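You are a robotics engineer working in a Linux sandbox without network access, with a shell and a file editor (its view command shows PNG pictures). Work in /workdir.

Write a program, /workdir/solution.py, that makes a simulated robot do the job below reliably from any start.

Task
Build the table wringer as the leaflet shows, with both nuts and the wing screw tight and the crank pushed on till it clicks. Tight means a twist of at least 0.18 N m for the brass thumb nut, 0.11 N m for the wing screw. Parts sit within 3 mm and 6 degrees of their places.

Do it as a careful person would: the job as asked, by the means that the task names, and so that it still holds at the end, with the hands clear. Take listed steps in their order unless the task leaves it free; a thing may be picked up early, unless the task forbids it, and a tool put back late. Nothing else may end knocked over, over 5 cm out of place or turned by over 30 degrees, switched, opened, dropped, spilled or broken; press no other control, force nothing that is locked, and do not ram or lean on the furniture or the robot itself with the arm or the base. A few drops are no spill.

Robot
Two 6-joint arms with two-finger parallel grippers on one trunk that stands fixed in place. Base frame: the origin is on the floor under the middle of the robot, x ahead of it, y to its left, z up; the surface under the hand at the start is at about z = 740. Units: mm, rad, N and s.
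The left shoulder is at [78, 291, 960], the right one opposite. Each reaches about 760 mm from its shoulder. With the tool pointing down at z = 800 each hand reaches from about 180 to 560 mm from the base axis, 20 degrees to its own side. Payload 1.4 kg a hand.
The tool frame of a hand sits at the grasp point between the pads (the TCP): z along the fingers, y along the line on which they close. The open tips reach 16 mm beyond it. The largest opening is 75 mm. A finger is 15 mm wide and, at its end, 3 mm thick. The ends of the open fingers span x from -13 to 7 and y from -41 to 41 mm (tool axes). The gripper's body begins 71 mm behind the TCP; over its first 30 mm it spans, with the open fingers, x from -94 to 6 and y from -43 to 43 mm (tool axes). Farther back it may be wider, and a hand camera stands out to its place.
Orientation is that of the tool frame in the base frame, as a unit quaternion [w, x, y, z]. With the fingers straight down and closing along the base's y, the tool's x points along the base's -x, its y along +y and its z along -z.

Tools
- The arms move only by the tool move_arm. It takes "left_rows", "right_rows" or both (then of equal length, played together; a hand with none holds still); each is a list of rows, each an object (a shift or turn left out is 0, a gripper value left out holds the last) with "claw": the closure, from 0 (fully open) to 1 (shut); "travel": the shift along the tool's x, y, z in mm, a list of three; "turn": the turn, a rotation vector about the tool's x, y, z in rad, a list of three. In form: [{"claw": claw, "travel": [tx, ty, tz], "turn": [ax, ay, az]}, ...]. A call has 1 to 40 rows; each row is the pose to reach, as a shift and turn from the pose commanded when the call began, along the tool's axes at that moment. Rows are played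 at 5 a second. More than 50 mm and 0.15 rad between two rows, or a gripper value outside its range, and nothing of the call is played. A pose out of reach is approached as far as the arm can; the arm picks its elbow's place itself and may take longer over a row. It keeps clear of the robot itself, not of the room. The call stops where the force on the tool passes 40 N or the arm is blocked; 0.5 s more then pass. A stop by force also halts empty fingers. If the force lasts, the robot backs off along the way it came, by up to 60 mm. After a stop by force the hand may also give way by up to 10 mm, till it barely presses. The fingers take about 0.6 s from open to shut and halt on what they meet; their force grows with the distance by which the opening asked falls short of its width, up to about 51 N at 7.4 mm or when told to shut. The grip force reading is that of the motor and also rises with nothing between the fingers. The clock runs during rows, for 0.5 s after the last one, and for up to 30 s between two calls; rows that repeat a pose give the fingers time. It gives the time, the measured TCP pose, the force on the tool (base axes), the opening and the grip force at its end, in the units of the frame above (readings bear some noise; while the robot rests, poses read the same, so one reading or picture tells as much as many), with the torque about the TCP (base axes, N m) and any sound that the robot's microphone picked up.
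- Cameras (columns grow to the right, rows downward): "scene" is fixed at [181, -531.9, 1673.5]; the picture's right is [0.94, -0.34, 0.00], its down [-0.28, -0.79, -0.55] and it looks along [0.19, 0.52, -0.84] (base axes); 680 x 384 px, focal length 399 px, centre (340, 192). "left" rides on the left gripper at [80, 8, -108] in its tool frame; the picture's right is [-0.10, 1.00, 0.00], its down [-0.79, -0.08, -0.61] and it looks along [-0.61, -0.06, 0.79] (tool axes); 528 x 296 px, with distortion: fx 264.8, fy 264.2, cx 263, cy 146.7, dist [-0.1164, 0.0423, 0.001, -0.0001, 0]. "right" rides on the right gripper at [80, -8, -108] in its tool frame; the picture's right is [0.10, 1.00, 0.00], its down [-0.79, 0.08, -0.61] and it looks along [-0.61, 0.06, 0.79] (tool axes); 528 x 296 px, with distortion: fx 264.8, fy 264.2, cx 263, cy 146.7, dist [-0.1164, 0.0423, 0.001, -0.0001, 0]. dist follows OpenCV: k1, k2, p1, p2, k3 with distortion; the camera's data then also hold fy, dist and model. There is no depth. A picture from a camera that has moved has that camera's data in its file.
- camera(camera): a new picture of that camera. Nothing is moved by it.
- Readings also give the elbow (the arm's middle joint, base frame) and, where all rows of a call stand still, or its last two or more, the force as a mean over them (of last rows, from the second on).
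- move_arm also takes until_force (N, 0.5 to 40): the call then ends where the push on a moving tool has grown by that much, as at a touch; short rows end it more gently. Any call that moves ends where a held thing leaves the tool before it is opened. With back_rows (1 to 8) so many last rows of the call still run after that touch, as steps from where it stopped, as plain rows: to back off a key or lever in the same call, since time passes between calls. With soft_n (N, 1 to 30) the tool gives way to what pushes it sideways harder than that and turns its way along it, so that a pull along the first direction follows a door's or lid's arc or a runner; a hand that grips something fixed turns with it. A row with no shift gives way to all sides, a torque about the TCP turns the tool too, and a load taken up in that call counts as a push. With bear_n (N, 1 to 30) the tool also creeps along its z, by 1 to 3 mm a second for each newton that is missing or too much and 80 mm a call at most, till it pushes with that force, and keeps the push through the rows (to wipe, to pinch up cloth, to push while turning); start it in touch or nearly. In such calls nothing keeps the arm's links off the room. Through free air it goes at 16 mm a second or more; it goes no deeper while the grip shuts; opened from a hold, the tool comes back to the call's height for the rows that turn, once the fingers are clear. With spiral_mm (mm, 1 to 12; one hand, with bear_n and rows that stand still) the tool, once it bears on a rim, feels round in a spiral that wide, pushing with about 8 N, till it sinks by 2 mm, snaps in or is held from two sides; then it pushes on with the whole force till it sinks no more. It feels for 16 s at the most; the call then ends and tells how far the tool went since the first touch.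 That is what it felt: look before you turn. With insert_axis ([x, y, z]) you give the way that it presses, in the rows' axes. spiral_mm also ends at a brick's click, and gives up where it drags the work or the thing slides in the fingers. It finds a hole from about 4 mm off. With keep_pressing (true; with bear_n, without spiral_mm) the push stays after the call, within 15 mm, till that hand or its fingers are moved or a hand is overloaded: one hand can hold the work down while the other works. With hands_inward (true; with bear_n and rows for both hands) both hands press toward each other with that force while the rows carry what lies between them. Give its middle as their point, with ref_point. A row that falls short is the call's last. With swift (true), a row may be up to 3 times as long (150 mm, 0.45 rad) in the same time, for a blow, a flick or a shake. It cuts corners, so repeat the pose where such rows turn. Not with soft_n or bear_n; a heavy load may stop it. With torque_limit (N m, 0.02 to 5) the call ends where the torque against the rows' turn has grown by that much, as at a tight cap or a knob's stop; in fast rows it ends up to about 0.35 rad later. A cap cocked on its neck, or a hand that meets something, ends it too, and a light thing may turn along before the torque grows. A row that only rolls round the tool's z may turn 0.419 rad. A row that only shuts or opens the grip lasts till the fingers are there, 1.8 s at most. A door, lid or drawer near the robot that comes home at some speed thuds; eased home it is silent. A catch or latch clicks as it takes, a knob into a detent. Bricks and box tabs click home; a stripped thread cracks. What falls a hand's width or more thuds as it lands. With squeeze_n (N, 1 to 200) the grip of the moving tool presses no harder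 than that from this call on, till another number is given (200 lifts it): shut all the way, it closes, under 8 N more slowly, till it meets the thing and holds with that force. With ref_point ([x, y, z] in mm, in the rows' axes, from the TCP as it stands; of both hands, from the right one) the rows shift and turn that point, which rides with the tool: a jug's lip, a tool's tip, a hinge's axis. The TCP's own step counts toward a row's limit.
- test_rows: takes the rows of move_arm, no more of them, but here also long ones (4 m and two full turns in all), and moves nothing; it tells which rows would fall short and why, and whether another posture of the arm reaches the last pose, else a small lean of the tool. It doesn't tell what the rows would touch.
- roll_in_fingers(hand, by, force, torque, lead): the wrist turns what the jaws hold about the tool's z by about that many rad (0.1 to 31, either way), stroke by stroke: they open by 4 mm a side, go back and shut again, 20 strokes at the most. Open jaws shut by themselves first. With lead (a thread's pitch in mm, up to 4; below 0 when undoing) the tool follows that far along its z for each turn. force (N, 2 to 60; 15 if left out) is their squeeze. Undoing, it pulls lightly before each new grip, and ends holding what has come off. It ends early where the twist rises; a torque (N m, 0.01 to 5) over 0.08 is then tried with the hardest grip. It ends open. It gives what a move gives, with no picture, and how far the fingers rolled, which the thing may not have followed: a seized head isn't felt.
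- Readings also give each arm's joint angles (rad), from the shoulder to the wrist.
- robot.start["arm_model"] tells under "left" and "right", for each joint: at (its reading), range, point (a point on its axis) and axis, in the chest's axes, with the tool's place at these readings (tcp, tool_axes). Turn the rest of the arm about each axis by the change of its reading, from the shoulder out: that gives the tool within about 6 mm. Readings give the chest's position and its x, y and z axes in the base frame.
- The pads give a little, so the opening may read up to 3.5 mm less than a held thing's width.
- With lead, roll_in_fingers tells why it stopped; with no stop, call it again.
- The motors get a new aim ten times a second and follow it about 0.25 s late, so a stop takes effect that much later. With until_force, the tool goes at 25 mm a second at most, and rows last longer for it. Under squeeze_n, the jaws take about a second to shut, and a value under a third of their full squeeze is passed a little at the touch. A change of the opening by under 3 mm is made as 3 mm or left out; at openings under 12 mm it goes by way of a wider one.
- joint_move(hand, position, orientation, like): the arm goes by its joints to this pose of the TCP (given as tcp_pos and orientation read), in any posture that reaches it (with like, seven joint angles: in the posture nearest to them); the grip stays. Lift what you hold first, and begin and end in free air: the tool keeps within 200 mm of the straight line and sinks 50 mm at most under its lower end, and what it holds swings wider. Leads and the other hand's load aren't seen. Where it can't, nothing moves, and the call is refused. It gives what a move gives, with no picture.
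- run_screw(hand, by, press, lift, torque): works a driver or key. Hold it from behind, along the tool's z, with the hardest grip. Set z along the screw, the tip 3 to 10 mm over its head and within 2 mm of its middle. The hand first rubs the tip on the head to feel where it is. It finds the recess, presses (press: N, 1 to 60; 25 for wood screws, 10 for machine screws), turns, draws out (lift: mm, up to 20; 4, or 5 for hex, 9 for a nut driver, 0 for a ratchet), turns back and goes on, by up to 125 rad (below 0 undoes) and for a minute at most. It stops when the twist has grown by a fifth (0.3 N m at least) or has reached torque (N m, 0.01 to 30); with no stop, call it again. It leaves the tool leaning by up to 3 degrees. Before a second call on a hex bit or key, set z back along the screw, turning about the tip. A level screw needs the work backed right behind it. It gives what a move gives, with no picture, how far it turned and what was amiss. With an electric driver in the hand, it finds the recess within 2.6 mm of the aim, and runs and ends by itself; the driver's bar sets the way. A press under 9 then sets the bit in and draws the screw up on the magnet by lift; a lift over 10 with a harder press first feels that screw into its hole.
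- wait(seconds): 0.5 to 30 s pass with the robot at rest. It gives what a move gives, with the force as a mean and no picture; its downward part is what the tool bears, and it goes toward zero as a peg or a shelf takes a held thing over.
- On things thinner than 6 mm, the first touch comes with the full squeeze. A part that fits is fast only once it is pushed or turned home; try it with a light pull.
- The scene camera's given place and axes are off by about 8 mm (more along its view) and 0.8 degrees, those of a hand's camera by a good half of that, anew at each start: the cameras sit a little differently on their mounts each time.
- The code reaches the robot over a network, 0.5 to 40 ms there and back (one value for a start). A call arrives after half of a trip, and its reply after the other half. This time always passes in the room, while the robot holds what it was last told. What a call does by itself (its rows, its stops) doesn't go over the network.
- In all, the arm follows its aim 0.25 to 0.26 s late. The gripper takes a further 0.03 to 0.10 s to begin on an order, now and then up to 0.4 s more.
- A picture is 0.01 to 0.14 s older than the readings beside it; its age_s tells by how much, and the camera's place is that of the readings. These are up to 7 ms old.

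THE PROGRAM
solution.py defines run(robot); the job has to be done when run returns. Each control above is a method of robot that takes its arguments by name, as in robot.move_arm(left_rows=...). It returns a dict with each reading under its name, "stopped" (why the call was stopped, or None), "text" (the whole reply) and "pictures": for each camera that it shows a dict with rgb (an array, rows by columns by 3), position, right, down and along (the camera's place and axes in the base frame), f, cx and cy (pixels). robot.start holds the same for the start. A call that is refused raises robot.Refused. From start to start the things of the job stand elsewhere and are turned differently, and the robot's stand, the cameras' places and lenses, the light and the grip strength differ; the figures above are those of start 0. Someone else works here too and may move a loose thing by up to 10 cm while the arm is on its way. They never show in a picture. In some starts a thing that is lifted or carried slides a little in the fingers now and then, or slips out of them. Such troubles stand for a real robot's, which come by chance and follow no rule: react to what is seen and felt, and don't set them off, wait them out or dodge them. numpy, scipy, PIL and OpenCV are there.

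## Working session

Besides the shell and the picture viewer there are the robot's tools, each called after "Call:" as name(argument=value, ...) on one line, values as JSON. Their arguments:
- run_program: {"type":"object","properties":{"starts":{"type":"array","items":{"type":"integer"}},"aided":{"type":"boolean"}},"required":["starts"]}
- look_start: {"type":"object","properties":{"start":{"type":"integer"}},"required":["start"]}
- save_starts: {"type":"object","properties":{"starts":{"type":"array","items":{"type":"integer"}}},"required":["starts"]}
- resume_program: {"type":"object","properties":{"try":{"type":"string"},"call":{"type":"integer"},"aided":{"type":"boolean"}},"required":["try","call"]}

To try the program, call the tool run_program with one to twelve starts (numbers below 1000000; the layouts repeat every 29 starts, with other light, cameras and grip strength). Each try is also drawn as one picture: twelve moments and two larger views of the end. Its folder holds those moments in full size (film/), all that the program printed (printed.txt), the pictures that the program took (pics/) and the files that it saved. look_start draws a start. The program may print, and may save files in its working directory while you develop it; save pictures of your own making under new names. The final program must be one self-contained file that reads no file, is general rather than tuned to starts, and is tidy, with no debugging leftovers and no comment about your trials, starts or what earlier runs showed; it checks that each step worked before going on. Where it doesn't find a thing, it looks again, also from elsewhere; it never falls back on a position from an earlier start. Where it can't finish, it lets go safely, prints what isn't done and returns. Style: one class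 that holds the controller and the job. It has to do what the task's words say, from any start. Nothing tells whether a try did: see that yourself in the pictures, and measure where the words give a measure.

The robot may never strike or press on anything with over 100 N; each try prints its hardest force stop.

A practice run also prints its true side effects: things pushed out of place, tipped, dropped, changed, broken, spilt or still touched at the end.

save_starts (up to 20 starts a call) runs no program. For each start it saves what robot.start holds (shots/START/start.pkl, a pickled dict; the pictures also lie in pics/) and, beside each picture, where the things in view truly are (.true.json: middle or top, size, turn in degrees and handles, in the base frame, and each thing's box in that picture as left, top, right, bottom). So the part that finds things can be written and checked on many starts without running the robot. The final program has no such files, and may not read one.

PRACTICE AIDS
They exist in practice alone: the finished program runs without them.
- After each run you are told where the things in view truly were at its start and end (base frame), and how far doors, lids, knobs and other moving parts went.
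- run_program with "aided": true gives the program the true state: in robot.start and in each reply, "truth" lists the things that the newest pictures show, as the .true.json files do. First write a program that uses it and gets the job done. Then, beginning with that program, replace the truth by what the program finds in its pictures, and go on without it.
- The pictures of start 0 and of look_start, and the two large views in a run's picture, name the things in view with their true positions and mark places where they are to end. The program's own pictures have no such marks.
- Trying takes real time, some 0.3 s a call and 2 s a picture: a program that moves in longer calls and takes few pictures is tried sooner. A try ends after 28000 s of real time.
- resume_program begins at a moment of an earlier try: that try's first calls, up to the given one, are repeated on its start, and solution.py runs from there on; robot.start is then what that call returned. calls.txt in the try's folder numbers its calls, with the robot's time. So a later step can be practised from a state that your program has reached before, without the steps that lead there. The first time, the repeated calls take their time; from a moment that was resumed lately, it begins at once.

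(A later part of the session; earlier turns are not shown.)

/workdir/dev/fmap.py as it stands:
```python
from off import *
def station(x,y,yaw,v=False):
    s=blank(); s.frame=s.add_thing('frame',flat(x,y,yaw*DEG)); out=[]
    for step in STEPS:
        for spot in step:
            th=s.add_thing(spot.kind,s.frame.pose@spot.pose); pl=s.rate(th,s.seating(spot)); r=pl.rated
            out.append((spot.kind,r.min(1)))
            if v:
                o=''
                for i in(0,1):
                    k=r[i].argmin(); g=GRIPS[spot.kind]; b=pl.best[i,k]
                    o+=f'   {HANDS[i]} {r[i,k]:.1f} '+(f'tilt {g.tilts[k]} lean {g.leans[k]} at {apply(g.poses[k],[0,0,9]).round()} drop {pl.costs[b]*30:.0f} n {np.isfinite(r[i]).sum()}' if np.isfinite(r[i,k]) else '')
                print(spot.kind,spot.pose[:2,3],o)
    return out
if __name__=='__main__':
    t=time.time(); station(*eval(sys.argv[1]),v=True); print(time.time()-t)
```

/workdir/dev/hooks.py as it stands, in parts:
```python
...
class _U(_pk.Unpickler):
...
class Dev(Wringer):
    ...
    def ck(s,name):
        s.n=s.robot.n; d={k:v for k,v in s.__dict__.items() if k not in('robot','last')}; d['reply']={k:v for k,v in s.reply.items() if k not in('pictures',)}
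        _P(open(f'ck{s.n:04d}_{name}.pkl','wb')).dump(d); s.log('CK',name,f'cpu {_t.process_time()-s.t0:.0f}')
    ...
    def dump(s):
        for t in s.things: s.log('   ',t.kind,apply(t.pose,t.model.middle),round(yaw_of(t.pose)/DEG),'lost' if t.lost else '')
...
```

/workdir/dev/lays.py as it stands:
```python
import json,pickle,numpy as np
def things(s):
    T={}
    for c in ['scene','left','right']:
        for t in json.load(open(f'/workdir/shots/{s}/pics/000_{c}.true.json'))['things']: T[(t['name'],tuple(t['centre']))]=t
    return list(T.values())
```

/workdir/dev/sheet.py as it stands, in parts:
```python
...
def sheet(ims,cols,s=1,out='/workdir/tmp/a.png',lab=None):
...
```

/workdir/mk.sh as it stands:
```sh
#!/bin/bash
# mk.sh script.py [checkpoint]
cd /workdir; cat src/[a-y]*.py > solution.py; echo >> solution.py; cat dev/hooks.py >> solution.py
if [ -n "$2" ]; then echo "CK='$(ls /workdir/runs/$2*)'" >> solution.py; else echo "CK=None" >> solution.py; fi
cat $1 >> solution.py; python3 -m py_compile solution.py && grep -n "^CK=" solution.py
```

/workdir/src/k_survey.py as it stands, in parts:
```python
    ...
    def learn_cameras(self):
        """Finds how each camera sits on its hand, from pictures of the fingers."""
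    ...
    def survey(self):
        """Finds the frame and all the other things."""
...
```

```bash
cd /workdir/dev && export OMP_NUM_THREADS=1 && ls -l --time-style=full-iso ../runs/015_start*/log.pkl ../runs/015_start*/solution.py | awk '{print $7,$9}' | sort | head -30; (python3 fmap.py 365,60,90; python3 fmap.py 400,60,-90; python3 fmap.py 400,160,30) 2>&1 | cut -c1-220; python3 lays.py | head -40
```

```text
13:52:54.008375868 ../runs/015_start57/solution.py
13:52:54.294236602 ../runs/015_start41/solution.py
13:52:54.378937773 ../runs/015_start46/solution.py
13:52:54.465741405 ../runs/015_start49/solution.py
13:53:10.362296525 ../runs/015_start38/solution.py
13:53:10.702570018 ../runs/015_start32/solution.py
13:53:10.922450816 ../runs/015_start40/solution.py
13:53:11.427523917 ../runs/015_start37/solution.py
13:53:16.321932118 ../runs/015_start46/log.pkl
13:53:16.397932121 ../runs/015_start57/log.pkl
13:53:17.521932168 ../runs/015_start49/log.pkl
13:53:17.618215275 ../runs/015_start41/log.pkl
13:53:26.306703179 ../runs/015_start33/solution.py
13:53:27.700416366 ../runs/015_start31/solution.py
13:53:27.761688040 ../runs/015_start42/solution.py
13:53:28.529001239 ../runs/015_start29/solution.py
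13:53:32.181932787 ../runs/015_start38/log.pkl
13:53:32.443030288 ../runs/015_start32/log.pkl
13:53:33.030564569 ../runs/015_start40/log.pkl
13:53:34.113932868 ../runs/015_start37/log.pkl
13:53:46.900439629 ../runs/015_start33/log.pkl
13:53:47.885933449 ../runs/015_start42/log.pkl
13:53:48.365572147 ../runs/015_start31/log.pkl
13:53:48.705933484 ../runs/015_start29/log.pkl
pan [0. 0.]    left 0.4 tilt 30 lean 0 at [ 0. 49. 13.] drop 8 n 15   right 0.4 tilt 30 lean 0 at [ 0. 49. 13.] drop 8 n 12
bearing [100.   0.]    left 2.2 tilt 45 lean 0 at [ 0.  0. 15.] drop 50 n 3   right 2.9 tilt -30 lean 0 at [ 0.  0. 15.] drop 20 n 1
bearing [-100.    0.]    left inf    right inf 
wooden roller [0. 0.]    left 0.1 tilt 20 lean 0 at [13.  0. -5.] drop 0 n 12   right 0.1 tilt 20 lean 0 at [-13.   0.  -5.] drop 0 n 10
top roller [0. 0.]    left 0.0 tilt 10 lean 0 at [-1.  0. -5.] drop 0 n 29   right 0.1 tilt 20 lean 0 at [-13.   0.  -5.] drop 0 n 27
block [100.   0.]    left 0.6 tilt 10 lean 0 at [ 0.  0. 21.] drop 18 n 6   right inf 
block [-100.    0.]    left 0.7 tilt 30 lean 0 at [ 0.  0. 21.] drop 18 n 4   right 0.6 tilt 20 lean 0 at [ 0.  0. 21.] drop 18 n 5
spring [0. 0.]    left 0.0 tilt 20 lean 0 at [ 1.  0. 16.] drop 0 n 5   right 0.1 tilt 30 lean 0 at [ 1.  0. 16.] drop 0 n 4
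beam [0. 0.]    left 0.0 tilt 20 lean 0 at [ 1.  0. 10.] drop 0 n 16   right 0.1 tilt 30 lean 0 at [ 1.  0. 10.] drop 0 n 11
collar [100.  -16.5]    left 0.8 tilt 0 lean 0 at [ 0.  0. 11.] drop 0 n 8   right 1.8 tilt 38 lean 0 at [-0.  0. 11.] drop 0 n 2
collar [-100.    16.5]    left 1.3 tilt 20 lean 0 at [-0.  0. 11.] drop 0 n 6   right 0.9 tilt 10 lean 0 at [-0.  0. 11.] drop 0 n 8
nut [100.  -16.5]    left 0.0 tilt 10 lean 0 at [ 0.  0. 11.] drop 0 n 8   right 0.3 tilt 38 lean 0 at [ 1.  0. 11.] drop 0 n 2
nut [-100.    16.5]    left 0.0 tilt 20 lean 0 at [ 1.  0. 11.] drop 0 n 6   right 0.0 tilt 10 lean 0 at [ 0.  0. 11.] drop 0 n 8
screw [0. 0.]    left inf    right inf 
board [ 0.  57.6]    left 1.3 tilt 0 lean 32 at [0. 3. 2.] drop 0 n 21   right 1.3 tilt 0 lean -32 at [ 0. -3.  2.] drop 0 n 21
board [  0.  -57.6]    left 1.9 tilt 45 lean -32 at [19. -2.  3.] drop 0 n 3   right inf 
guide [ 60.  -57.6]    left 0.1 tilt 0 lean 0 at [ 0.  0. 13.] drop 0 n 5   right inf 
guide [-60.  -57.6]    left 0.2 tilt 10 lean 0 at [ 0.  0. 13.] drop 0 n 4   right 0.2 tilt 10 lean 0 at [ 0.  0. 13.] drop 0 n 5
crank [120.   0.]    left inf    right 0.3 tilt 38 lean 0 at [15. 28.  0.] drop 0 n 3
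2.4279110431671143
pan [0. 0.]    left 0.3 tilt 20 lean 0 at [ 0. 49. 13.] drop 8 n 16   right 0.6 tilt 30 lean 0 at [ 0. 49. 13.] drop 8 n 10
bearing [100.   0.]    left inf    right inf 
bearing [-100.    0.]    left 2.2 tilt 45 lean 0 at [ 0.  0. 15.] drop 50 n 3   right inf 
wooden roller [0. 0.]    left 0.1 tilt 20 lean 0 at [-13.   0.  -5.] drop 0 n 9   right 0.1 tilt 20 lean 0 at [13.  0. -5.] drop 0 n 6
top roller [0. 0.]    left 0.0 tilt 10 lean 0 at [ 1.  0. -5.] drop 0 n 29   right 0.1 tilt 30 lean 0 at [-2.  0. -4.] drop 0 n 26
block [100.   0.]    left 0.7 tilt 30 lean 0 at [ 0.  0. 21.] drop 18 n 3   right 0.6 tilt 20 lean 0 at [ 0.  0. 21.] drop 18 n 4
block [-100.    0.]    left 0.6 tilt 10 lean 0 at [ 0.  0. 21.] drop 18 n 5   right inf 
spring [0. 0.]    left 0.0 tilt 20 lean 0 at [ 1.  0. 16.] drop 0 n 5   right 0.1 tilt 30 lean 0 at [ 1.  0. 16.] drop 0 n 3
beam [0. 0.]    left 0.0 tilt 20 lean 0 at [ 1.  0. 10.] drop 0 n 16   right 0.2 tilt 30 lean 0 at [ 1.  0. 10.] drop 0 n 10
collar [100.  -16.5]    left 1.3 tilt 20 lean 0 at [-0.  0. 11.] drop 0 n 6   right 1.1 tilt 10 lean 0 at [-0.  0. 11.] drop 0 n 7
collar [-100.    16.5]    left 0.9 tilt 10 lean 0 at [-0.  0. 11.] drop 0 n 8   right 1.9 tilt 45 lean 0 at [-0.  0. 11.] drop 0 n 2
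nut [100.  -16.5]    left 0.1 tilt 20 lean 0 at [ 1.  0. 11.] drop 0 n 5   right 0.0 tilt 20 lean 0 at [ 1.  0. 11.] drop 0 n 7
nut [-100.    16.5]    left 0.0 tilt 10 lean 0 at [ 0.  0. 11.] drop 0 n 8   right 0.3 tilt 45 lean 0 at [ 1.  0. 12.] drop 0 n 1
screw [0. 0.]    left inf    right inf 
board [ 0.  57.6]    left inf    right inf 
board [  0.  -57.6]    left 1.0 tilt 0 lean 32 at [0. 3. 2.] drop 0 n 21   right 1.0 tilt 0 lean -32 at [ 0. -3.  2.] drop 0 n 21
guide [ 60.  -57.6]    left 0.3 tilt -10 lean 0 at [-0.  0. 13.] drop 0 n 5   right 0.3 tilt -10 lean 0 at [-0.  0. 13.] drop 0 n 5
guide [-60.  -57.6]    left 0.3 tilt -10 lean 0 at [-0.  0. 13.] drop 0 n 5   right 0.4 tilt -10 lean 0 at [-0.  0. 13.] drop 0 n 6
crank [120.   0.]    left 0.7 tilt -20 lean 0 at [15. 28.  0.] drop 0 n 1   right 1.6 tilt 20 lean 0 at [15. 28.  0.] drop 0 n 1
2.3630902767181396
pan [0. 0.]    left 0.3 tilt 20 lean 0 at [ 0. 49. 13.] drop 8 n 18   right 0.8 tilt 38 lean 0 at [-20.  49.  13.] drop 16 n 3
bearing [100.   0.]    left 2.2 tilt 45 lean 0 at [ 0.  0. 15.] drop 50 n 3   right inf 
bearing [-100.    0.]    left 2.2 tilt 0 lean 0 at [ 0.  0. 15.] drop 40 n 1   right 2.1 tilt -20 lean 0 at [ 0.  0. 15.] drop 50 n 5
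wooden roller [0. 0.]    left 0.0 tilt 10 lean 0 at [-14.   0.  -5.] drop 0 n 13   right 0.1 tilt 30 lean 0 at [ 2.  0. -4.] drop 0 n 3
top roller [0. 0.]    left 0.1 tilt 0 lean 0 at [-15.   0.  -5.] drop 0 n 31   right 0.2 tilt 38 lean 0 at [-12.   0.  -4.] drop 0 n 12
block [100.   0.]    left 0.6 tilt 20 lean 0 at [ 0.  0. 21.] drop 18 n 4   right inf 
block [-100.    0.]    left 0.6 tilt 10 lean 0 at [ 0.  0. 21.] drop 18 n 6   right 0.8 tilt 38 lean 0 at [ 0.  0. 21.] drop 18 n 5
spring [0. 0.]    left 0.0 tilt 10 lean 0 at [ 1.  0. 16.] drop 0 n 6   right 0.3 tilt 45 lean 0 at [ 2.  0. 17.] drop 0 n 2
beam [0. 0.]    left 0.0 tilt 10 lean 0 at [ 0.  0. 10.] drop 0 n 19   right 0.3 tilt 45 lean 0 at [ 1.  0. 11.] drop 0 n 5
collar [100.  -16.5]    left 1.3 tilt 20 lean 0 at [-0.  0. 11.] drop 0 n 6   right inf 
collar [-100.    16.5]    left 0.7 tilt 0 lean 0 at [ 0.  0. 11.] drop 0 n 8   right 1.5 tilt -20 lean 0 at [ 0.  0. 11.] drop 0 n 5
nut [100.  -16.5]    left 0.0 tilt 20 lean 0 at [ 1.  0. 11.] drop 0 n 6   right inf 
nut [-100.    16.5]    left 0.0 tilt 10 lean 0 at [ 0.  0. 11.] drop 0 n 8   right 0.1 tilt 30 lean 0 at [ 1.  0. 11.] drop 0 n 5
screw [0. 0.]    left 1.1 tilt 0 lean 0 at [ 0.  0. 52.] drop 0 n 1   right inf 
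board [ 0.  57.6]    left 1.3 tilt 0 lean -32 at [ 0. -3.  2.] drop 0 n 20   right inf 
board [  0.  -57.6]    left 1.5 tilt 45 lean 32 at [19.  2.  3.] drop 0 n 6   right 1.3 tilt 15 lean 32 at [-14.   3.   2.] drop 0 n 13
guide [ 60.  -57.6]    left 0.1 tilt 0 lean 0 at [ 0.  0. 13.] drop 0 n 5   right 2.2 tilt 45 lean 0 at [ 1.  0. 14.] drop 0 n 1
guide [-60.  -57.6]    left 0.1 tilt 0 lean 0 at [ 0.  0. 13.] drop 0 n 5   right 0.2 tilt 0 lean 0 at [ 0.  0. 13.] drop 0 n 6
crank [120.   0.]    left 0.3 tilt 38 lean 0 at [15. 28.  0.] drop 0 n 8   right inf 
2.0710902214050293
```

```bash
cd /workdir
cat > dev/s6.py <<'EOF'
def script(s):
    s.learn_cameras(); s.survey(); s.dump(); s.ck('survey')
EOF
./mk.sh dev/s6.py
```

```text
1754:CK=None
```

Call:
run_program(starts=[58,59,60,61,62,63,64,65,66,67,68,69])

```text
start 58: the program ran to its end; ended at 55 s after 44 calls; force stops 0; side effects: none; picture: runs/023_start58/film.png
truly, at the start (base frame, mm): wringer frame middle [526.0, 91.0, 849.0], turned 67.0 degrees; drip pan middle [339.0, 459.0, 750.0], turned -113.0 degrees; bronze bearing middle [317.0, 242.0, 751.0], turned -118.0 degrees; pressure block middle [446.0, -363.0, 753.0], turned 83.0 degrees; bronze bearing middle [497.0, 273.0, 751.0], turned -80.0 degrees; pressure block middle [262.0, -145.0, 753.0], turned -23.0 degrees; wooden roller middle [493.0, 433.0, 770.0], turned -11.0 degrees; top roller middle [575.0, 427.0, 770.0], turned 169.0 degrees; leaf spring middle [354.0, 53.0, 750.0], turned -90.0 degrees; top beam middle [294.0, 88.0, 750.0], turned -93.0 degrees; steel collar middle [292.0, -355.0, 746.0], turned 101.0 degrees; feed board middle [471.0, -166.0, 746.0], turned -87.0 degrees; cloth guide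 middle [267.0, -210.0, 751.0], turned 142.0 degrees; steel collar middle [532.0, -188.0, 746.0], turned -20.0 degrees; feed board middle [597.0, -189.0, 746.0], turned -85.0 degrees; cloth guide middle [489.0, -281.0, 751.0], turned 111.0 degrees
truly, at the end (base frame, mm): wringer frame middle [526.0, 91.0, 849.0], turned 67.0 degrees; drip pan middle [339.0, 459.0, 750.0], turned -113.0 degrees; bronze bearing middle [317.0, 242.0, 751.0], turned -118.0 degrees; pressure block middle [446.0, -363.0, 753.0], turned 83.0 degrees; bronze bearing middle [497.0, 273.0, 751.0], turned -80.0 degrees; pressure block middle [262.0, -145.0, 753.0], turned -23.0 degrees; wooden roller middle [493.0, 433.0, 770.0], turned -11.0 degrees; top roller middle [575.0, 427.0, 770.0], turned 169.0 degrees; leaf spring middle [354.0, 53.0, 750.0], turned -90.0 degrees; top beam middle [294.0, 88.0, 750.0], turned -93.0 degrees; steel collar middle [292.0, -355.0, 746.0], turned 101.0 degrees; feed board middle [471.0, -166.0, 746.0], turned -87.0 degrees; cloth guide middle [267.0, -210.0, 751.0], turned 142.0 degrees; steel collar middle [532.0, -188.0, 746.0], turned -20.0 degrees; feed board middle [597.0, -189.0, 746.0], turned -85.0 degrees; cloth guide middle [489.0, -281.0, 751.0], turned 111.0 degrees

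start 59: the program ran to its end; ended at 153 s after 78 calls; force stops 0; side effects: none; picture: runs/023_start59/film.png
truly, at the start (base frame, mm): wringer frame middle [414.0, -19.0, 849.0], turned -81.0 degrees; drip pan middle [278.0, 380.0, 750.0], turned 66.0 degrees; bronze bearing middle [229.0, 237.0, 751.0], turned 37.0 degrees; pressure block middle [356.0, -503.0, 753.0], turned -40.0 degrees; bronze bearing middle [282.0, 115.0, 751.0], turned -121.0 degrees; pressure block middle [248.0, -227.0, 753.0], turned -9.0 degrees; wooden roller middle [447.0, 258.0, 770.0], turned 21.0 degrees; top roller middle [520.0, 297.0, 770.0], turned -159.0 degrees; leaf spring middle [303.0, -53.0, 750.0], turned -91.0 degrees; top beam middle [227.0, -42.0, 750.0], turned -82.0 degrees; steel collar middle [478.0, -195.0, 746.0], turned -112.0 degrees; feed board middle [409.0, -251.0, 746.0], turned -95.0 degrees; cloth guide middle [267.0, -399.0, 751.0], turned 169.0 degrees; steel collar middle [349.0, -556.0, 746.0], turned 2.0 degrees; feed board middle [671.0, -291.0, 746.0], turned -176.0 degrees; cloth guide middle [507.0, -501.0, 751.0], turned 98.0 degrees
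truly, at the end (base frame, mm): wringer frame middle [414.0, -19.0, 849.0], turned -81.0 degrees; drip pan middle [278.0, 380.0, 750.0], turned 66.0 degrees; bronze bearing middle [229.0, 237.0, 751.0], turned 37.0 degrees; pressure block middle [356.0, -503.0, 753.0], turned -40.0 degrees; pressure block middle [248.0, -227.0, 753.0], turned -9.0 degrees; wooden roller middle [447.0, 258.0, 770.0], turned 21.0 degrees; top roller middle [520.0, 297.0, 770.0], turned -159.0 degrees; leaf spring middle [303.0, -53.0, 750.0], turned -91.0 degrees; top beam middle [227.0, -42.0, 750.0], turned -82.0 degrees; steel collar middle [478.0, -195.0, 746.0], turned -112.0 degrees; feed board middle [409.0, -251.0, 746.0], turned -95.0 degrees; cloth guide middle [267.0, -399.0, 751.0], turned 169.0 degrees; steel collar middle [349.0, -556.0, 746.0], turned 2.0 degrees; feed board middle [671.0, -291.0, 746.0], turned -176.0 degrees; cloth guide middle [507.0, -501.0, 751.0], turned 98.0 degrees; brass thumb nut middle [252.0, -307.0, 748.0], turned 39.0 degrees
Traceback (most recent call last):
  File "solution.py", line 1751, in run
    try: script(s)
         ~~~~~~^^^
  File "solution.py", line 1756, in script
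    s.learn_cameras(); s.survey(); s.dump(); s.ck('survey')
                       ~~~~~~~~^^
  File "solution.py", line 1461, in survey
    self.comb(cells, weights, pics, 14)
    ~~~~~~~~~^^^^^^^^^^^^^^^^^^^^^^^^^^
  File "solution.py", line 1573, in comb
    raise Setback("not found: " + ", ".join(lacking))
<run_path>.Setback: not found: top roller

start 60: the program ran to its end; ended at 55 s after 44 calls; force stops 0; side effects: none; picture: runs/023_start60/film.png
truly, at the start (base frame, mm): wringer frame middle [517.0, 167.0, 849.0], turned 163.0 degrees; drip pan middle [381.0, 448.0, 750.0], turned -104.0 degrees; bronze bearing middle [274.0, 318.0, 751.0], turned 2.0 degrees; pressure block middle [266.0, -87.0, 753.0], turned -128.0 degrees; bronze bearing middle [354.0, 312.0, 751.0], turned -161.0 degrees; pressure block middle [348.0, -381.0, 753.0], turned -91.0 degrees; wooden roller middle [562.0, 425.0, 770.0], turned 6.0 degrees; top roller middle [643.0, 443.0, 770.0], turned -174.0 degrees; leaf spring middle [353.0, 53.0, 750.0], turned -89.0 degrees; top beam middle [255.0, 127.0, 750.0], turned -87.0 degrees; steel collar middle [451.0, -386.0, 746.0], turned -74.0 degrees; feed board middle [619.0, -300.0, 746.0], turned 177.0 degrees; cloth guide middle [598.0, -235.0, 751.0], turned 24.0 degrees; steel collar middle [418.0, -39.0, 746.0], turned 70.0 degrees; feed board middle [570.0, -115.0, 746.0], turned -25.0 degrees; cloth guide middle [591.0, 31.0, 751.0], turned -145.0 degrees
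truly, at the end (base frame, mm): wringer frame middle [517.0, 167.0, 849.0], turned 163.0 degrees; drip pan middle [381.0, 448.0, 750.0], turned -104.0 degrees; bronze bearing middle [274.0, 318.0, 751.0], turned 2.0 degrees; pressure block middle [266.0, -87.0, 753.0], turned -128.0 degrees; bronze bearing middle [354.0, 312.0, 751.0], turned -161.0 degrees; pressure block middle [348.0, -381.0, 753.0], turned -91.0 degrees; wooden roller middle [562.0, 425.0, 770.0], turned 6.0 degrees; top roller middle [643.0, 443.0, 770.0], turned -174.0 degrees; leaf spring middle [353.0, 53.0, 750.0], turned -89.0 degrees; top beam middle [255.0, 127.0, 750.0], turned -87.0 degrees; steel collar middle [451.0, -386.0, 746.0], turned -74.0 degrees; feed board middle [619.0, -300.0, 746.0], turned 177.0 degrees; cloth guide middle [598.0, -235.0, 751.0], turned 24.0 degrees; steel collar middle [418.0, -39.0, 746.0], turned 70.0 degrees; feed board middle [570.0, -115.0, 746.0], turned -25.0 degrees; cloth guide middle [591.0, 31.0, 751.0], turned -145.0 degrees

start 61: the program ran to its end; ended at 55 s after 44 calls; force stops 0; side effects: none; picture: runs/023_start61/film.png
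truly, at the start (base frame, mm): wringer frame middle [526.0, 74.0, 849.0], turned 171.0 degrees; drip pan middle [378.0, 450.0, 750.0], turned -60.0 degrees; bronze bearing middle [336.0, 251.0, 751.0], turned 95.0 degrees; pressure block middle [395.0, -150.0, 753.0], turned 42.0 degrees; bronze bearing middle [391.0, -84.0, 751.0], turned -77.0 degrees; pressure block middle [283.0, -118.0, 753.0], turned 163.0 degrees; wooden roller middle [537.0, 392.0, 770.0], turned 5.0 degrees; top roller middle [618.0, 409.0, 770.0], turned -175.0 degrees; leaf spring middle [336.0, 19.0, 750.0], turned -93.0 degrees; top beam middle [266.0, 30.0, 750.0], turned -91.0 degrees; steel collar middle [291.0, -316.0, 746.0], turned -30.0 degrees; feed board middle [457.0, -192.0, 746.0], turned -90.0 degrees; cloth guide middle [536.0, -93.0, 751.0], turned -128.0 degrees; steel collar middle [460.0, -337.0, 746.0], turned -28.0 degrees; feed board middle [551.0, -235.0, 746.0], turned -84.0 degrees; cloth guide middle [714.0, -320.0, 751.0], turned 170.0 degrees
truly, at the end (base frame, mm): wringer frame middle [526.0, 74.0, 849.0], turned 171.0 degrees; drip pan middle [378.0, 450.0, 750.0], turned -60.0 degrees; bronze bearing middle [336.0, 251.0, 751.0], turned 95.0 degrees; pressure block middle [395.0, -150.0, 753.0], turned 42.0 degrees; bronze bearing middle [391.0, -84.0, 751.0], turned -77.0 degrees; pressure block middle [283.0, -118.0, 753.0], turned 163.0 degrees; wooden roller middle [537.0, 392.0, 770.0], turned 5.0 degrees; top roller middle [618.0, 409.0, 770.0], turned -175.0 degrees; leaf spring middle [336.0, 19.0, 750.0], turned -93.0 degrees; top beam middle [266.0, 30.0, 750.0], turned -91.0 degrees; steel collar middle [291.0, -316.0, 746.0], turned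 -30.0 degrees; feed board middle [457.0, -192.0, 746.0], turned -90.0 degrees; cloth guide middle [536.0, -93.0, 751.0], turned -128.0 degrees; steel collar middle [460.0, -337.0, 746.0], turned -28.0 degrees; feed board middle [551.0, -235.0, 746.0], turned -84.0 degrees; cloth guide middle [714.0, -320.0, 751.0], turned 170.0 degrees

start 62: the program ran to its end; ended at 54 s after 44 calls; force stops 0; side effects: none; picture: runs/023_start62/film.png
truly, at the start (base frame, mm): wringer frame middle [571.0, 16.0, 849.0], turned -105.0 degrees; drip pan middle [383.0, 407.0, 750.0], turned -25.0 degrees; bronze bearing middle [353.0, 157.0, 751.0], turned 6.0 degrees; pressure block middle [551.0, -412.0, 753.0], turned 122.0 degrees; bronze bearing middle [736.0, 242.0, 751.0], turned 37.0 degrees; pressure block middle [296.0, -408.0, 753.0], turned -96.0 degrees; wooden roller middle [532.0, 307.0, 770.0], turned 1.0 degrees; top roller middle [614.0, 318.0, 770.0], turned -179.0 degrees; leaf spring middle [404.0, -37.0, 750.0], turned 92.0 degrees; top beam middle [313.0, -51.0, 750.0], turned -93.0 degrees; steel collar middle [371.0, -417.0, 746.0], turned 154.0 degrees; feed board middle [492.0, -252.0, 746.0], turned -84.0 degrees; cloth guide middle [414.0, -256.0, 751.0], turned 61.0 degrees; steel collar middle [558.0, -308.0, 746.0], turned -22.0 degrees; feed board middle [697.0, -497.0, 746.0], turned -167.0 degrees; cloth guide middle [403.0, -186.0, 751.0], turned 80.0 degrees
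truly, at the end (base frame, mm): wringer frame middle [571.0, 16.0, 849.0], turned -105.0 degrees; drip pan middle [383.0, 407.0, 750.0], turned -25.0 degrees; bronze bearing middle [353.0, 157.0, 751.0], turned 6.0 degrees; pressure block middle [551.0, -412.0, 753.0], turned 122.0 degrees; bronze bearing middle [736.0, 242.0, 751.0], turned 37.0 degrees; pressure block middle [296.0, -408.0, 753.0], turned -96.0 degrees; wooden roller middle [532.0, 307.0, 770.0], turned 1.0 degrees; top roller middle [614.0, 318.0, 770.0], turned -179.0 degrees; leaf spring middle [404.0, -37.0, 750.0], turned 92.0 degrees; top beam middle [313.0, -51.0, 750.0], turned -93.0 degrees; steel collar middle [371.0, -417.0, 746.0], turned 154.0 degrees; feed board middle [492.0, -252.0, 746.0], turned -84.0 degrees; cloth guide middle [414.0, -256.0, 751.0], turned 61.0 degrees; steel collar middle [558.0, -308.0, 746.0], turned -22.0 degrees; feed board middle [697.0, -497.0, 746.0], turned -167.0 degrees; cloth guide middle [403.0, -186.0, 751.0], turned 80.0 degrees

start 63: the program ran to its end; ended at 131 s after 63 calls; force stops 0; side effects: none; picture: runs/023_start63/film.png
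truly, at the start (base frame, mm): wringer frame middle [497.0, 169.0, 849.0], turned 91.0 degrees; drip pan middle [352.0, 475.0, 750.0], turned -95.0 degrees; bronze bearing middle [372.0, 233.0, 751.0], turned 77.0 degrees; pressure block middle [547.0, 5.0, 753.0], turned 55.0 degrees; bronze bearing middle [297.0, 334.0, 751.0], turned -20.0 degrees; pressure block middle [278.0, -39.0, 753.0], turned -156.0 degrees; wooden roller middle [498.0, 497.0, 770.0], turned -8.0 degrees; top roller middle [581.0, 495.0, 770.0], turned 172.0 degrees; leaf spring middle [385.0, 80.0, 750.0], turned -81.0 degrees; top beam middle [268.0, 145.0, 750.0], turned -94.0 degrees; steel collar middle [593.0, -45.0, 746.0], turned -10.0 degrees; feed board middle [316.0, -127.0, 746.0], turned -159.0 degrees; cloth guide middle [699.0, -113.0, 751.0], turned 72.0 degrees; steel collar middle [265.0, -316.0, 746.0], turned 122.0 degrees; feed board middle [501.0, -134.0, 746.0], turned 70.0 degrees; cloth guide middle [640.0, -244.0, 751.0], turned 138.0 degrees
truly, at the end (base frame, mm): wringer frame middle [497.0, 169.0, 849.0], turned 91.0 degrees; drip pan middle [352.0, 475.0, 750.0], turned -95.0 degrees; bronze bearing middle [372.0, 233.0, 751.0], turned 77.0 degrees; pressure block middle [547.0, 5.0, 753.0], turned 55.0 degrees; bronze bearing middle [297.0, 334.0, 751.0], turned -20.0 degrees; pressure block middle [278.0, -39.0, 753.0], turned -156.0 degrees; wooden roller middle [498.0, 497.0, 770.0], turned -8.0 degrees; top roller middle [581.0, 495.0, 770.0], turned 172.0 degrees; leaf spring middle [385.0, 80.0, 750.0], turned -81.0 degrees; top beam middle [268.0, 145.0, 750.0], turned -94.0 degrees; steel collar middle [593.0, -45.0, 746.0], turned -10.0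 degrees; feed board middle [316.0, -127.0, 746.0], turned -159.0 degrees; cloth guide middle [699.0, -113.0, 751.0], turned 72.0 degrees; steel collar middle [265.0, -316.0, 746.0], turned 122.0 degrees; feed board middle [501.0, -134.0, 746.0], turned 70.0 degrees; cloth guide middle [640.0, -244.0, 751.0], turned 138.0 degrees

start 64: the program ran to its end; ended at 54 s after 44 calls; force stops 0; side effects: none; picture: runs/023_start64/film.png
truly, at the start (base frame, mm): wringer frame middle [402.0, 94.0, 849.0], turned 91.0 degrees; drip pan middle [243.0, 402.0, 750.0], turned -179.0 degrees; bronze bearing middle [298.0, 277.0, 751.0], turned 19.0 degrees; pressure block middle [284.0, -95.0, 753.0], turned 148.0 degrees; bronze bearing middle [300.0, 488.0, 751.0], turned -81.0 degrees; pressure block middle [334.0, -383.0, 753.0], turned 50.0 degrees; wooden roller middle [411.0, 412.0, 770.0], turned -9.0 degrees; top roller middle [494.0, 410.0, 770.0], turned 171.0 degrees; leaf spring middle [297.0, 109.0, 750.0], turned -95.0 degrees; top beam middle [231.0, 155.0, 750.0], turned -93.0 degrees; steel collar middle [218.0, -58.0, 746.0], turned 95.0 degrees; feed board middle [588.0, 8.0, 746.0], turned 78.0 degrees; cloth guide middle [500.0, -359.0, 751.0], turned -139.0 degrees; steel collar middle [355.0, -86.0, 746.0], turned -165.0 degrees; feed board middle [487.0, -201.0, 746.0], turned -89.0 degrees; cloth guide middle [424.0, -378.0, 751.0], turned -104.0 degrees
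truly, at the end (base frame, mm): wringer frame middle [402.0, 94.0, 849.0], turned 91.0 degrees; drip pan middle [243.0, 402.0, 750.0], turned -179.0 degrees; bronze bearing middle [298.0, 277.0, 751.0], turned 19.0 degrees; pressure block middle [284.0, -95.0, 753.0], turned 148.0 degrees; bronze bearing middle [300.0, 488.0, 751.0], turned -81.0 degrees; pressure block middle [334.0, -383.0, 753.0], turned 50.0 degrees; wooden roller middle [411.0, 412.0, 770.0], turned -9.0 degrees; top roller middle [494.0, 410.0, 770.0], turned 171.0 degrees; leaf spring middle [297.0, 109.0, 750.0], turned -95.0 degrees; top beam middle [231.0, 155.0, 750.0], turned -93.0 degrees; steel collar middle [218.0, -58.0, 746.0], turned 95.0 degrees; feed board middle [588.0, 8.0, 746.0], turned 78.0 degrees; cloth guide middle [500.0, -359.0, 751.0], turned -139.0 degrees; feed board middle [487.0, -201.0, 746.0], turned -89.0 degrees; cloth guide middle [424.0, -378.0, 751.0], turned -104.0 degrees; brass thumb nut middle [255.0, -380.0, 748.0], turned -27.0 degrees

start 65: the program ran to its end; ended at 55 s after 44 calls; force stops 0; side effects: none; picture: runs/023_start65/film.png
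truly, at the start (base frame, mm): wringer frame middle [465.0, 65.0, 849.0], turned -68.0 degrees; drip pan middle [318.0, 445.0, 750.0], turned -88.0 degrees; bronze bearing middle [250.0, 306.0, 751.0], turned -148.0 degrees; pressure block middle [261.0, -222.0, 753.0], turned -66.0 degrees; bronze bearing middle [243.0, 167.0, 751.0], turned -76.0 degrees; pressure block middle [286.0, 238.0, 753.0], turned -2.0 degrees; wooden roller middle [434.0, 364.0, 770.0], turned 0.0 degrees; top roller middle [516.0, 374.0, 770.0], turned -180.0 degrees; leaf spring middle [276.0, 2.0, 750.0], turned -89.0 degrees; top beam middle [201.0, -37.0, 750.0], turned -93.0 degrees; steel collar middle [491.0, -321.0, 746.0], turned 152.0 degrees; feed board middle [380.0, -196.0, 746.0], turned -106.0 degrees; cloth guide middle [623.0, -133.0, 751.0], turned -52.0 degrees; steel collar middle [201.0, -193.0, 746.0], turned -10.0 degrees; feed board middle [488.0, -208.0, 746.0], turned -82.0 degrees; cloth guide middle [635.0, -230.0, 751.0], turned 28.0 degrees
truly, at the end (base frame, mm): wringer frame middle [465.0, 65.0, 849.0], turned -68.0 degrees; drip pan middle [318.0, 445.0, 750.0], turned -88.0 degrees; bronze bearing middle [250.0, 306.0, 751.0], turned -148.0 degrees; pressure block middle [261.0, -222.0, 753.0], turned -66.0 degrees; bronze bearing middle [243.0, 167.0, 751.0], turned -76.0 degrees; pressure block middle [286.0, 238.0, 753.0], turned -2.0 degrees; wooden roller middle [434.0, 364.0, 770.0], turned 0.0 degrees; top roller middle [516.0, 374.0, 770.0], turned -180.0 degrees; leaf spring middle [276.0, 2.0, 750.0], turned -89.0 degrees; top beam middle [201.0, -37.0, 750.0], turned -93.0 degrees; steel collar middle [491.0, -321.0, 746.0], turned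 152.0 degrees; cloth guide middle [623.0, -133.0, 751.0], turned -52.0 degrees; steel collar middle [201.0, -193.0, 746.0], turned -10.0 degrees; feed board middle [488.0, -208.0, 746.0], turned -82.0 degrees; cloth guide middle [635.0, -230.0, 751.0], turned 28.0 degrees; brass thumb nut middle [466.0, -452.0, 748.0], turned 137.0 degrees

start 66: the program ran to its end; ended at 54 s after 44 calls; force stops 0; side effects: none; picture: runs/023_start66/film.png
truly, at the start (base frame, mm): wringer frame middle [570.0, 263.0, 849.0], turned 98.0 degrees; drip pan middle [329.0, 612.0, 750.0], turned 84.0 degrees; bronze bearing middle [277.0, 335.0, 751.0], turned -21.0 degrees; pressure block middle [441.0, 133.0, 753.0], turned -21.0 degrees; bronze bearing middle [258.0, 278.0, 751.0], turned -148.0 degrees; pressure block middle [401.0, 288.0, 753.0], turned 154.0 degrees; wooden roller middle [481.0, 576.0, 770.0], turned -17.0 degrees; top roller middle [563.0, 562.0, 770.0], turned 163.0 degrees; leaf spring middle [349.0, 204.0, 750.0], turned -92.0 degrees; top beam middle [296.0, 105.0, 750.0], turned -91.0 degrees; steel collar middle [483.0, -173.0, 746.0], turned 168.0 degrees; feed board middle [486.0, 9.0, 746.0], turned -102.0 degrees; cloth guide middle [393.0, -192.0, 751.0], turned 175.0 degrees; steel collar middle [326.0, -49.0, 746.0], turned -108.0 degrees; feed board middle [583.0, -24.0, 746.0], turned 101.0 degrees; cloth guide middle [346.0, -189.0, 751.0], turned -128.0 degrees
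truly, at the end (base frame, mm): wringer frame middle [570.0, 263.0, 849.0], turned 98.0 degrees; drip pan middle [329.0, 612.0, 750.0], turned 84.0 degrees; bronze bearing middle [277.0, 335.0, 751.0], turned -21.0 degrees; pressure block middle [441.0, 133.0, 753.0], turned -21.0 degrees; bronze bearing middle [258.0, 278.0, 751.0], turned -148.0 degrees; pressure block middle [401.0, 288.0, 753.0], turned 154.0 degrees; wooden roller middle [481.0, 576.0, 770.0], turned -17.0 degrees; top roller middle [563.0, 562.0, 770.0], turned 163.0 degrees; leaf spring middle [349.0, 204.0, 750.0], turned -92.0 degrees; top beam middle [296.0, 105.0, 750.0], turned -91.0 degrees; steel collar middle [483.0, -173.0, 746.0], turned 168.0 degrees; feed board middle [486.0, 9.0, 746.0], turned -102.0 degrees; cloth guide middle [393.0, -192.0, 751.0], turned 175.0 degrees; steel collar middle [326.0, -49.0, 746.0], turned -108.0 degrees; feed board middle [583.0, -24.0, 746.0], turned 101.0 degrees; cloth guide middle [346.0, -189.0, 751.0], turned -128.0 degrees

start 67: the program ran to its end; ended at 188 s after 83 calls; force stops 0; side effects: none; picture: runs/023_start67/film.png
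truly, at the start (base frame, mm): wringer frame middle [516.0, 275.0, 849.0], turned 175.0 degrees; drip pan middle [342.0, 596.0, 750.0], turned -89.0 degrees; bronze bearing middle [286.0, 463.0, 751.0], turned -97.0 degrees; pressure block middle [353.0, 63.0, 753.0], turned -45.0 degrees; bronze bearing middle [640.0, 442.0, 751.0], turned -82.0 degrees; pressure block middle [558.0, 145.0, 753.0], turned -118.0 degrees; wooden roller middle [480.0, 604.0, 770.0], turned 3.0 degrees; top roller middle [562.0, 617.0, 770.0], turned -177.0 degrees; leaf spring middle [346.0, 314.0, 750.0], turned -88.0 degrees; top beam middle [250.0, 312.0, 750.0], turned -92.0 degrees; steel collar middle [295.0, 155.0, 746.0], turned 139.0 degrees; feed board middle [460.0, 6.0, 746.0], turned -95.0 degrees; cloth guide middle [558.0, -153.0, 751.0], turned 161.0 degrees; steel collar middle [639.0, 46.0, 746.0], turned 59.0 degrees; feed board middle [277.0, 38.0, 746.0], turned -90.0 degrees; cloth guide middle [490.0, -139.0, 751.0], turned 153.0 degrees
truly, at the end (base frame, mm): wringer frame middle [516.0, 275.0, 849.0], turned 175.0 degrees; drip pan middle [342.0, 596.0, 750.0], turned -89.0 degrees; bronze bearing middle [286.0, 463.0, 751.0], turned -97.0 degrees; pressure block middle [353.0, 63.0, 753.0], turned -45.0 degrees; bronze bearing middle [640.0, 442.0, 751.0], turned -82.0 degrees; pressure block middle [558.0, 145.0, 753.0], turned -118.0 degrees; wooden roller middle [480.0, 604.0, 770.0], turned 3.0 degrees; top roller middle [562.0, 617.0, 770.0], turned -177.0 degrees; leaf spring middle [346.0, 314.0, 750.0], turned -88.0 degrees; top beam middle [250.0, 312.0, 750.0], turned -92.0 degrees; steel collar middle [295.0, 155.0, 746.0], turned 139.0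 degrees; feed board middle [460.0, 6.0, 746.0], turned -95.0 degrees; cloth guide middle [558.0, -153.0, 751.0], turned 161.0 degrees; steel collar middle [639.0, 46.0, 746.0], turned 59.0 degrees; feed board middle [277.0, 38.0, 746.0], turned -90.0 degrees; cloth guide middle [490.0, -139.0, 751.0], turned 153.0 degrees
solution.py:488: RuntimeWarning: overflow encountered in multiply
  r = np.minimum(x * x + y * y, 4)
solution.py:490: RuntimeWarning: overflow encountered in multiply
  bent = np.stack([x * gain + 2 * k[2] * x * y + k[3] * (r + 2 * x * x),
solution.py:491: RuntimeWarning: overflow encountered in multiply
  y * gain + 2 * k[3] * x * y + k[2] * (r + 2 * y * y)], -1)
solution.py:490: RuntimeWarning: invalid value encountered in scalar add
  bent = np.stack([x * gain + 2 * k[2] * x * y + k[3] * (r + 2 * x * x),
solution.py:491: RuntimeWarning: invalid value encountered in scalar add
  y * gain + 2 * k[3] * x * y + k[2] * (r + 2 * y * y)], -1)
Traceback (most recent call last):
  File "solution.py", line 1751, in run
    try: script(s)
         ~~~~~~^^^
  File "solution.py", line 1756, in script
    s.learn_cameras(); s.survey(); s.dump(); s.ck('survey')
                       ~~~~~~~~^^
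  File "solution.py", line 1461, in survey
    self.comb(cells, weights, pics, 14)
    ~~~~~~~~~^^^^^^^^^^^^^^^^^^^^^^^^^^
  File "solution.py", line 1573, in comb
    raise Setback("not found: " + ", ".join(lacking))
<run_path>.Setback: not found: leaflet

start 68: the program ran to its end; ended at 55 s after 44 calls; force stops 0; side effects: none; picture: runs/023_start68/film.png
truly, at the start (base frame, mm): wringer frame middle [435.0, 138.0, 849.0], turned -89.0 degrees; drip pan middle [260.0, 482.0, 750.0], turned -70.0 degrees; bronze bearing middle [630.0, 473.0, 751.0], turned 144.0 degrees; pressure block middle [277.0, 14.0, 753.0], turned 36.0 degrees; bronze bearing middle [402.0, 307.0, 751.0], turned -4.0 degrees; pressure block middle [413.0, -329.0, 753.0], turned -54.0 degrees; wooden roller middle [412.0, 487.0, 770.0], turned -6.0 degrees; top roller middle [495.0, 489.0, 770.0], turned 174.0 degrees; leaf spring middle [331.0, 48.0, 750.0], turned -90.0 degrees; top beam middle [221.0, 203.0, 750.0], turned 83.0 degrees; steel collar middle [238.0, -47.0, 746.0], turned 111.0 degrees; feed board middle [561.0, 121.0, 746.0], turned -94.0 degrees; cloth guide middle [363.0, -151.0, 751.0], turned -53.0 degrees; steel collar middle [416.0, -235.0, 746.0], turned -180.0 degrees; feed board middle [474.0, -116.0, 746.0], turned -110.0 degrees; cloth guide middle [553.0, -302.0, 751.0], turned 59.0 degrees
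truly, at the end (base frame, mm): wringer frame middle [435.0, 138.0, 849.0], turned -89.0 degrees; drip pan middle [260.0, 482.0, 750.0], turned -70.0 degrees; bronze bearing middle [630.0, 473.0, 751.0], turned 144.0 degrees; pressure block middle [277.0, 14.0, 753.0], turned 36.0 degrees; bronze bearing middle [402.0, 307.0, 751.0], turned -4.0 degrees; pressure block middle [413.0, -329.0, 753.0], turned -54.0 degrees; wooden roller middle [412.0, 487.0, 770.0], turned -6.0 degrees; top roller middle [495.0, 489.0, 770.0], turned 174.0 degrees; leaf spring middle [331.0, 48.0, 750.0], turned -90.0 degrees; top beam middle [221.0, 203.0, 750.0], turned 83.0 degrees; steel collar middle [238.0, -47.0, 746.0], turned 111.0 degrees; cloth guide middle [363.0, -151.0, 751.0], turned -53.0 degrees; steel collar middle [416.0, -235.0, 746.0], turned -180.0 degrees; feed board middle [474.0, -116.0, 746.0], turned -110.0 degrees; cloth guide middle [553.0, -302.0, 751.0], turned 59.0 degrees; brass thumb nut middle [381.0, -77.0, 748.0], turned 147.0 degrees

start 69: the program ran to its end; ended at 54 s after 44 calls; force stops 0; side effects: none; picture: runs/023_start69/film.png
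truly, at the start (base frame, mm): wringer frame middle [574.0, 25.0, 849.0], turned 84.0 degrees; drip pan middle [376.0, 358.0, 750.0], turned -86.0 degrees; bronze bearing middle [457.0, 90.0, 751.0], turned -34.0 degrees; pressure block middle [455.0, -94.0, 753.0], turned -88.0 degrees; bronze bearing middle [349.0, 209.0, 751.0], turned 53.0 degrees; pressure block middle [347.0, -486.0, 753.0], turned 83.0 degrees; wooden roller middle [526.0, 330.0, 770.0], turned 27.0 degrees; top roller middle [594.0, 376.0, 770.0], turned -153.0 degrees; leaf spring middle [370.0, 16.0, 750.0], turned -89.0 degrees; top beam middle [294.0, -62.0, 750.0], turned -95.0 degrees; steel collar middle [248.0, -226.0, 746.0], turned -166.0 degrees; feed board middle [470.0, -265.0, 746.0], turned -88.0 degrees; cloth guide middle [369.0, -156.0, 751.0], turned -173.0 degrees; steel collar middle [424.0, -147.0, 746.0], turned -66.0 degrees; feed board middle [718.0, -423.0, 746.0], turned -83.0 degrees; cloth guide middle [631.0, -159.0, 751.0], turned 38.0 degrees
truly, at the end (base frame, mm): wringer frame middle [574.0, 25.0, 849.0], turned 84.0 degrees; drip pan middle [376.0, 358.0, 750.0], turned -86.0 degrees; bronze bearing middle [457.0, 90.0, 751.0], turned -34.0 degrees; pressure block middle [455.0, -94.0, 753.0], turned -88.0 degrees; bronze bearing middle [349.0, 209.0, 751.0], turned 53.0 degrees; pressure block middle [347.0, -486.0, 753.0], turned 83.0 degrees; wooden roller middle [526.0, 330.0, 770.0], turned 27.0 degrees; top roller middle [594.0, 376.0, 770.0], turned -153.0 degrees; leaf spring middle [370.0, 16.0, 750.0], turned -89.0 degrees; top beam middle [294.0, -62.0, 750.0], turned -95.0 degrees; steel collar middle [248.0, -226.0, 746.0], turned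 -166.0 degrees; feed board middle [470.0, -265.0, 746.0], turned -88.0 degrees; cloth guide middle [369.0, -156.0, 751.0], turned -173.0 degrees; steel collar middle [424.0, -147.0, 746.0], turned -66.0 degrees; feed board middle [718.0, -423.0, 746.0], turned -83.0 degrees; cloth guide middle [631.0, -159.0, 751.0], turned 38.0 degrees
```

```bash
cd /workdir; for d in runs/023_*; do echo $d $(ls $d | grep ck) $(tail -1 $d/log.txt) $(grep -h Setback $d/log.txt | tail -1); done
```

```text
runs/023_start58 ck0044_survey.pkl 44 55s CK survey cpu 38
runs/023_start59 ck0078_crash.pkl 78 153s CK crash cpu 43 <run_path>.Setback: not found: top roller
runs/023_start60 ck0044_survey.pkl 44 55s CK survey cpu 40
runs/023_start61 ck0044_survey.pkl 44 54s CK survey cpu 38
runs/023_start62 ck0044_survey.pkl 44 54s CK survey cpu 41
runs/023_start63 ck0063_survey.pkl 63 131s CK survey cpu 51
runs/023_start64 ck0044_survey.pkl 44 54s CK survey cpu 41
runs/023_start65 ck0044_survey.pkl 44 55s CK survey cpu 35
runs/023_start66 ck0044_survey.pkl 44 54s CK survey cpu 39
runs/023_start67 ck0083_crash.pkl 83 188s CK crash cpu 59 <run_path>.Setback: not found: leaflet
runs/023_start68 ck0044_survey.pkl 44 55s CK survey cpu 39
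runs/023_start69 ck0044_survey.pkl 44 54s CK survey cpu 38
```

```bash
cd /workdir/dev && export OMP_NUM_THREADS=1 && cat sheet.py; cat >> off.py <<'EOF'
def loadpic(run,n):
    d=_U(open(f'/workdir/runs/{run}/ov/{n:04d}.pkl','rb')).load(); p=Record(**d['pic']); p.rgb=p.rgb.astype('f4'); p.odds=None; return p,d['state']
def allpics(run): return [loadpic(run,int(f[-8:-4]))[0] for f in sorted(glob.glob(f'/workdir/runs/{run}/ov/*.pkl'))]
EOF
python3 - <<'EOF'
from off import *
ims=[]
for r,ns in (('023_start59',range(0,4)),('023_start67',(1,4,9,12))):
    P=allpics(r); ims+=[P[i].rgb.astype('u1') for i in ns]
sheet(ims,cols=3) if 'cols' in sheet.__code__.co_varnames else sheet(ims)
EOF
grep -n "meas" ../runs/023_start63/log.txt | head -3; ls ../runs/023_start63/ov | wc -l
```

```text
import cv2,pickle,numpy as np,sys
def sheet(ims,cols,s=1,out='/workdir/tmp/a.png',lab=None):
    o=[]
    for i,im in enumerate(ims):
        im=cv2.resize(np.ascontiguousarray(im[...,::-1]),None,fx=s,fy=s,interpolation=cv2.INTER_CUBIC)
        cv2.putText(im,str(lab[i] if lab else i),(4,18),0,.6,(255,0,255),2); o.append(im)
    H=max(i.shape[0] for i in o);W=max(i.shape[1] for i in o)
    o=[cv2.copyMakeBorder(i,0,H-i.shape[0],0,W-i.shape[1],0) for i in o]
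    while len(o)%cols: o.append(o[0]*0)
    cv2.imwrite(out,np.vstack([np.hstack(o[i:i+cols]) for i in range(0,len(o),cols)]))
if __name__=='__main__':
    L=pickle.load(open(f'/workdir/runs/{sys.argv[1]}/log.pkl','rb'))
    idx=eval(sys.argv[2]); sheet([L[i]['rgb'] for i in idx],int(sys.argv[3]),float(sys.argv[4]),lab=list(idx))
48
```

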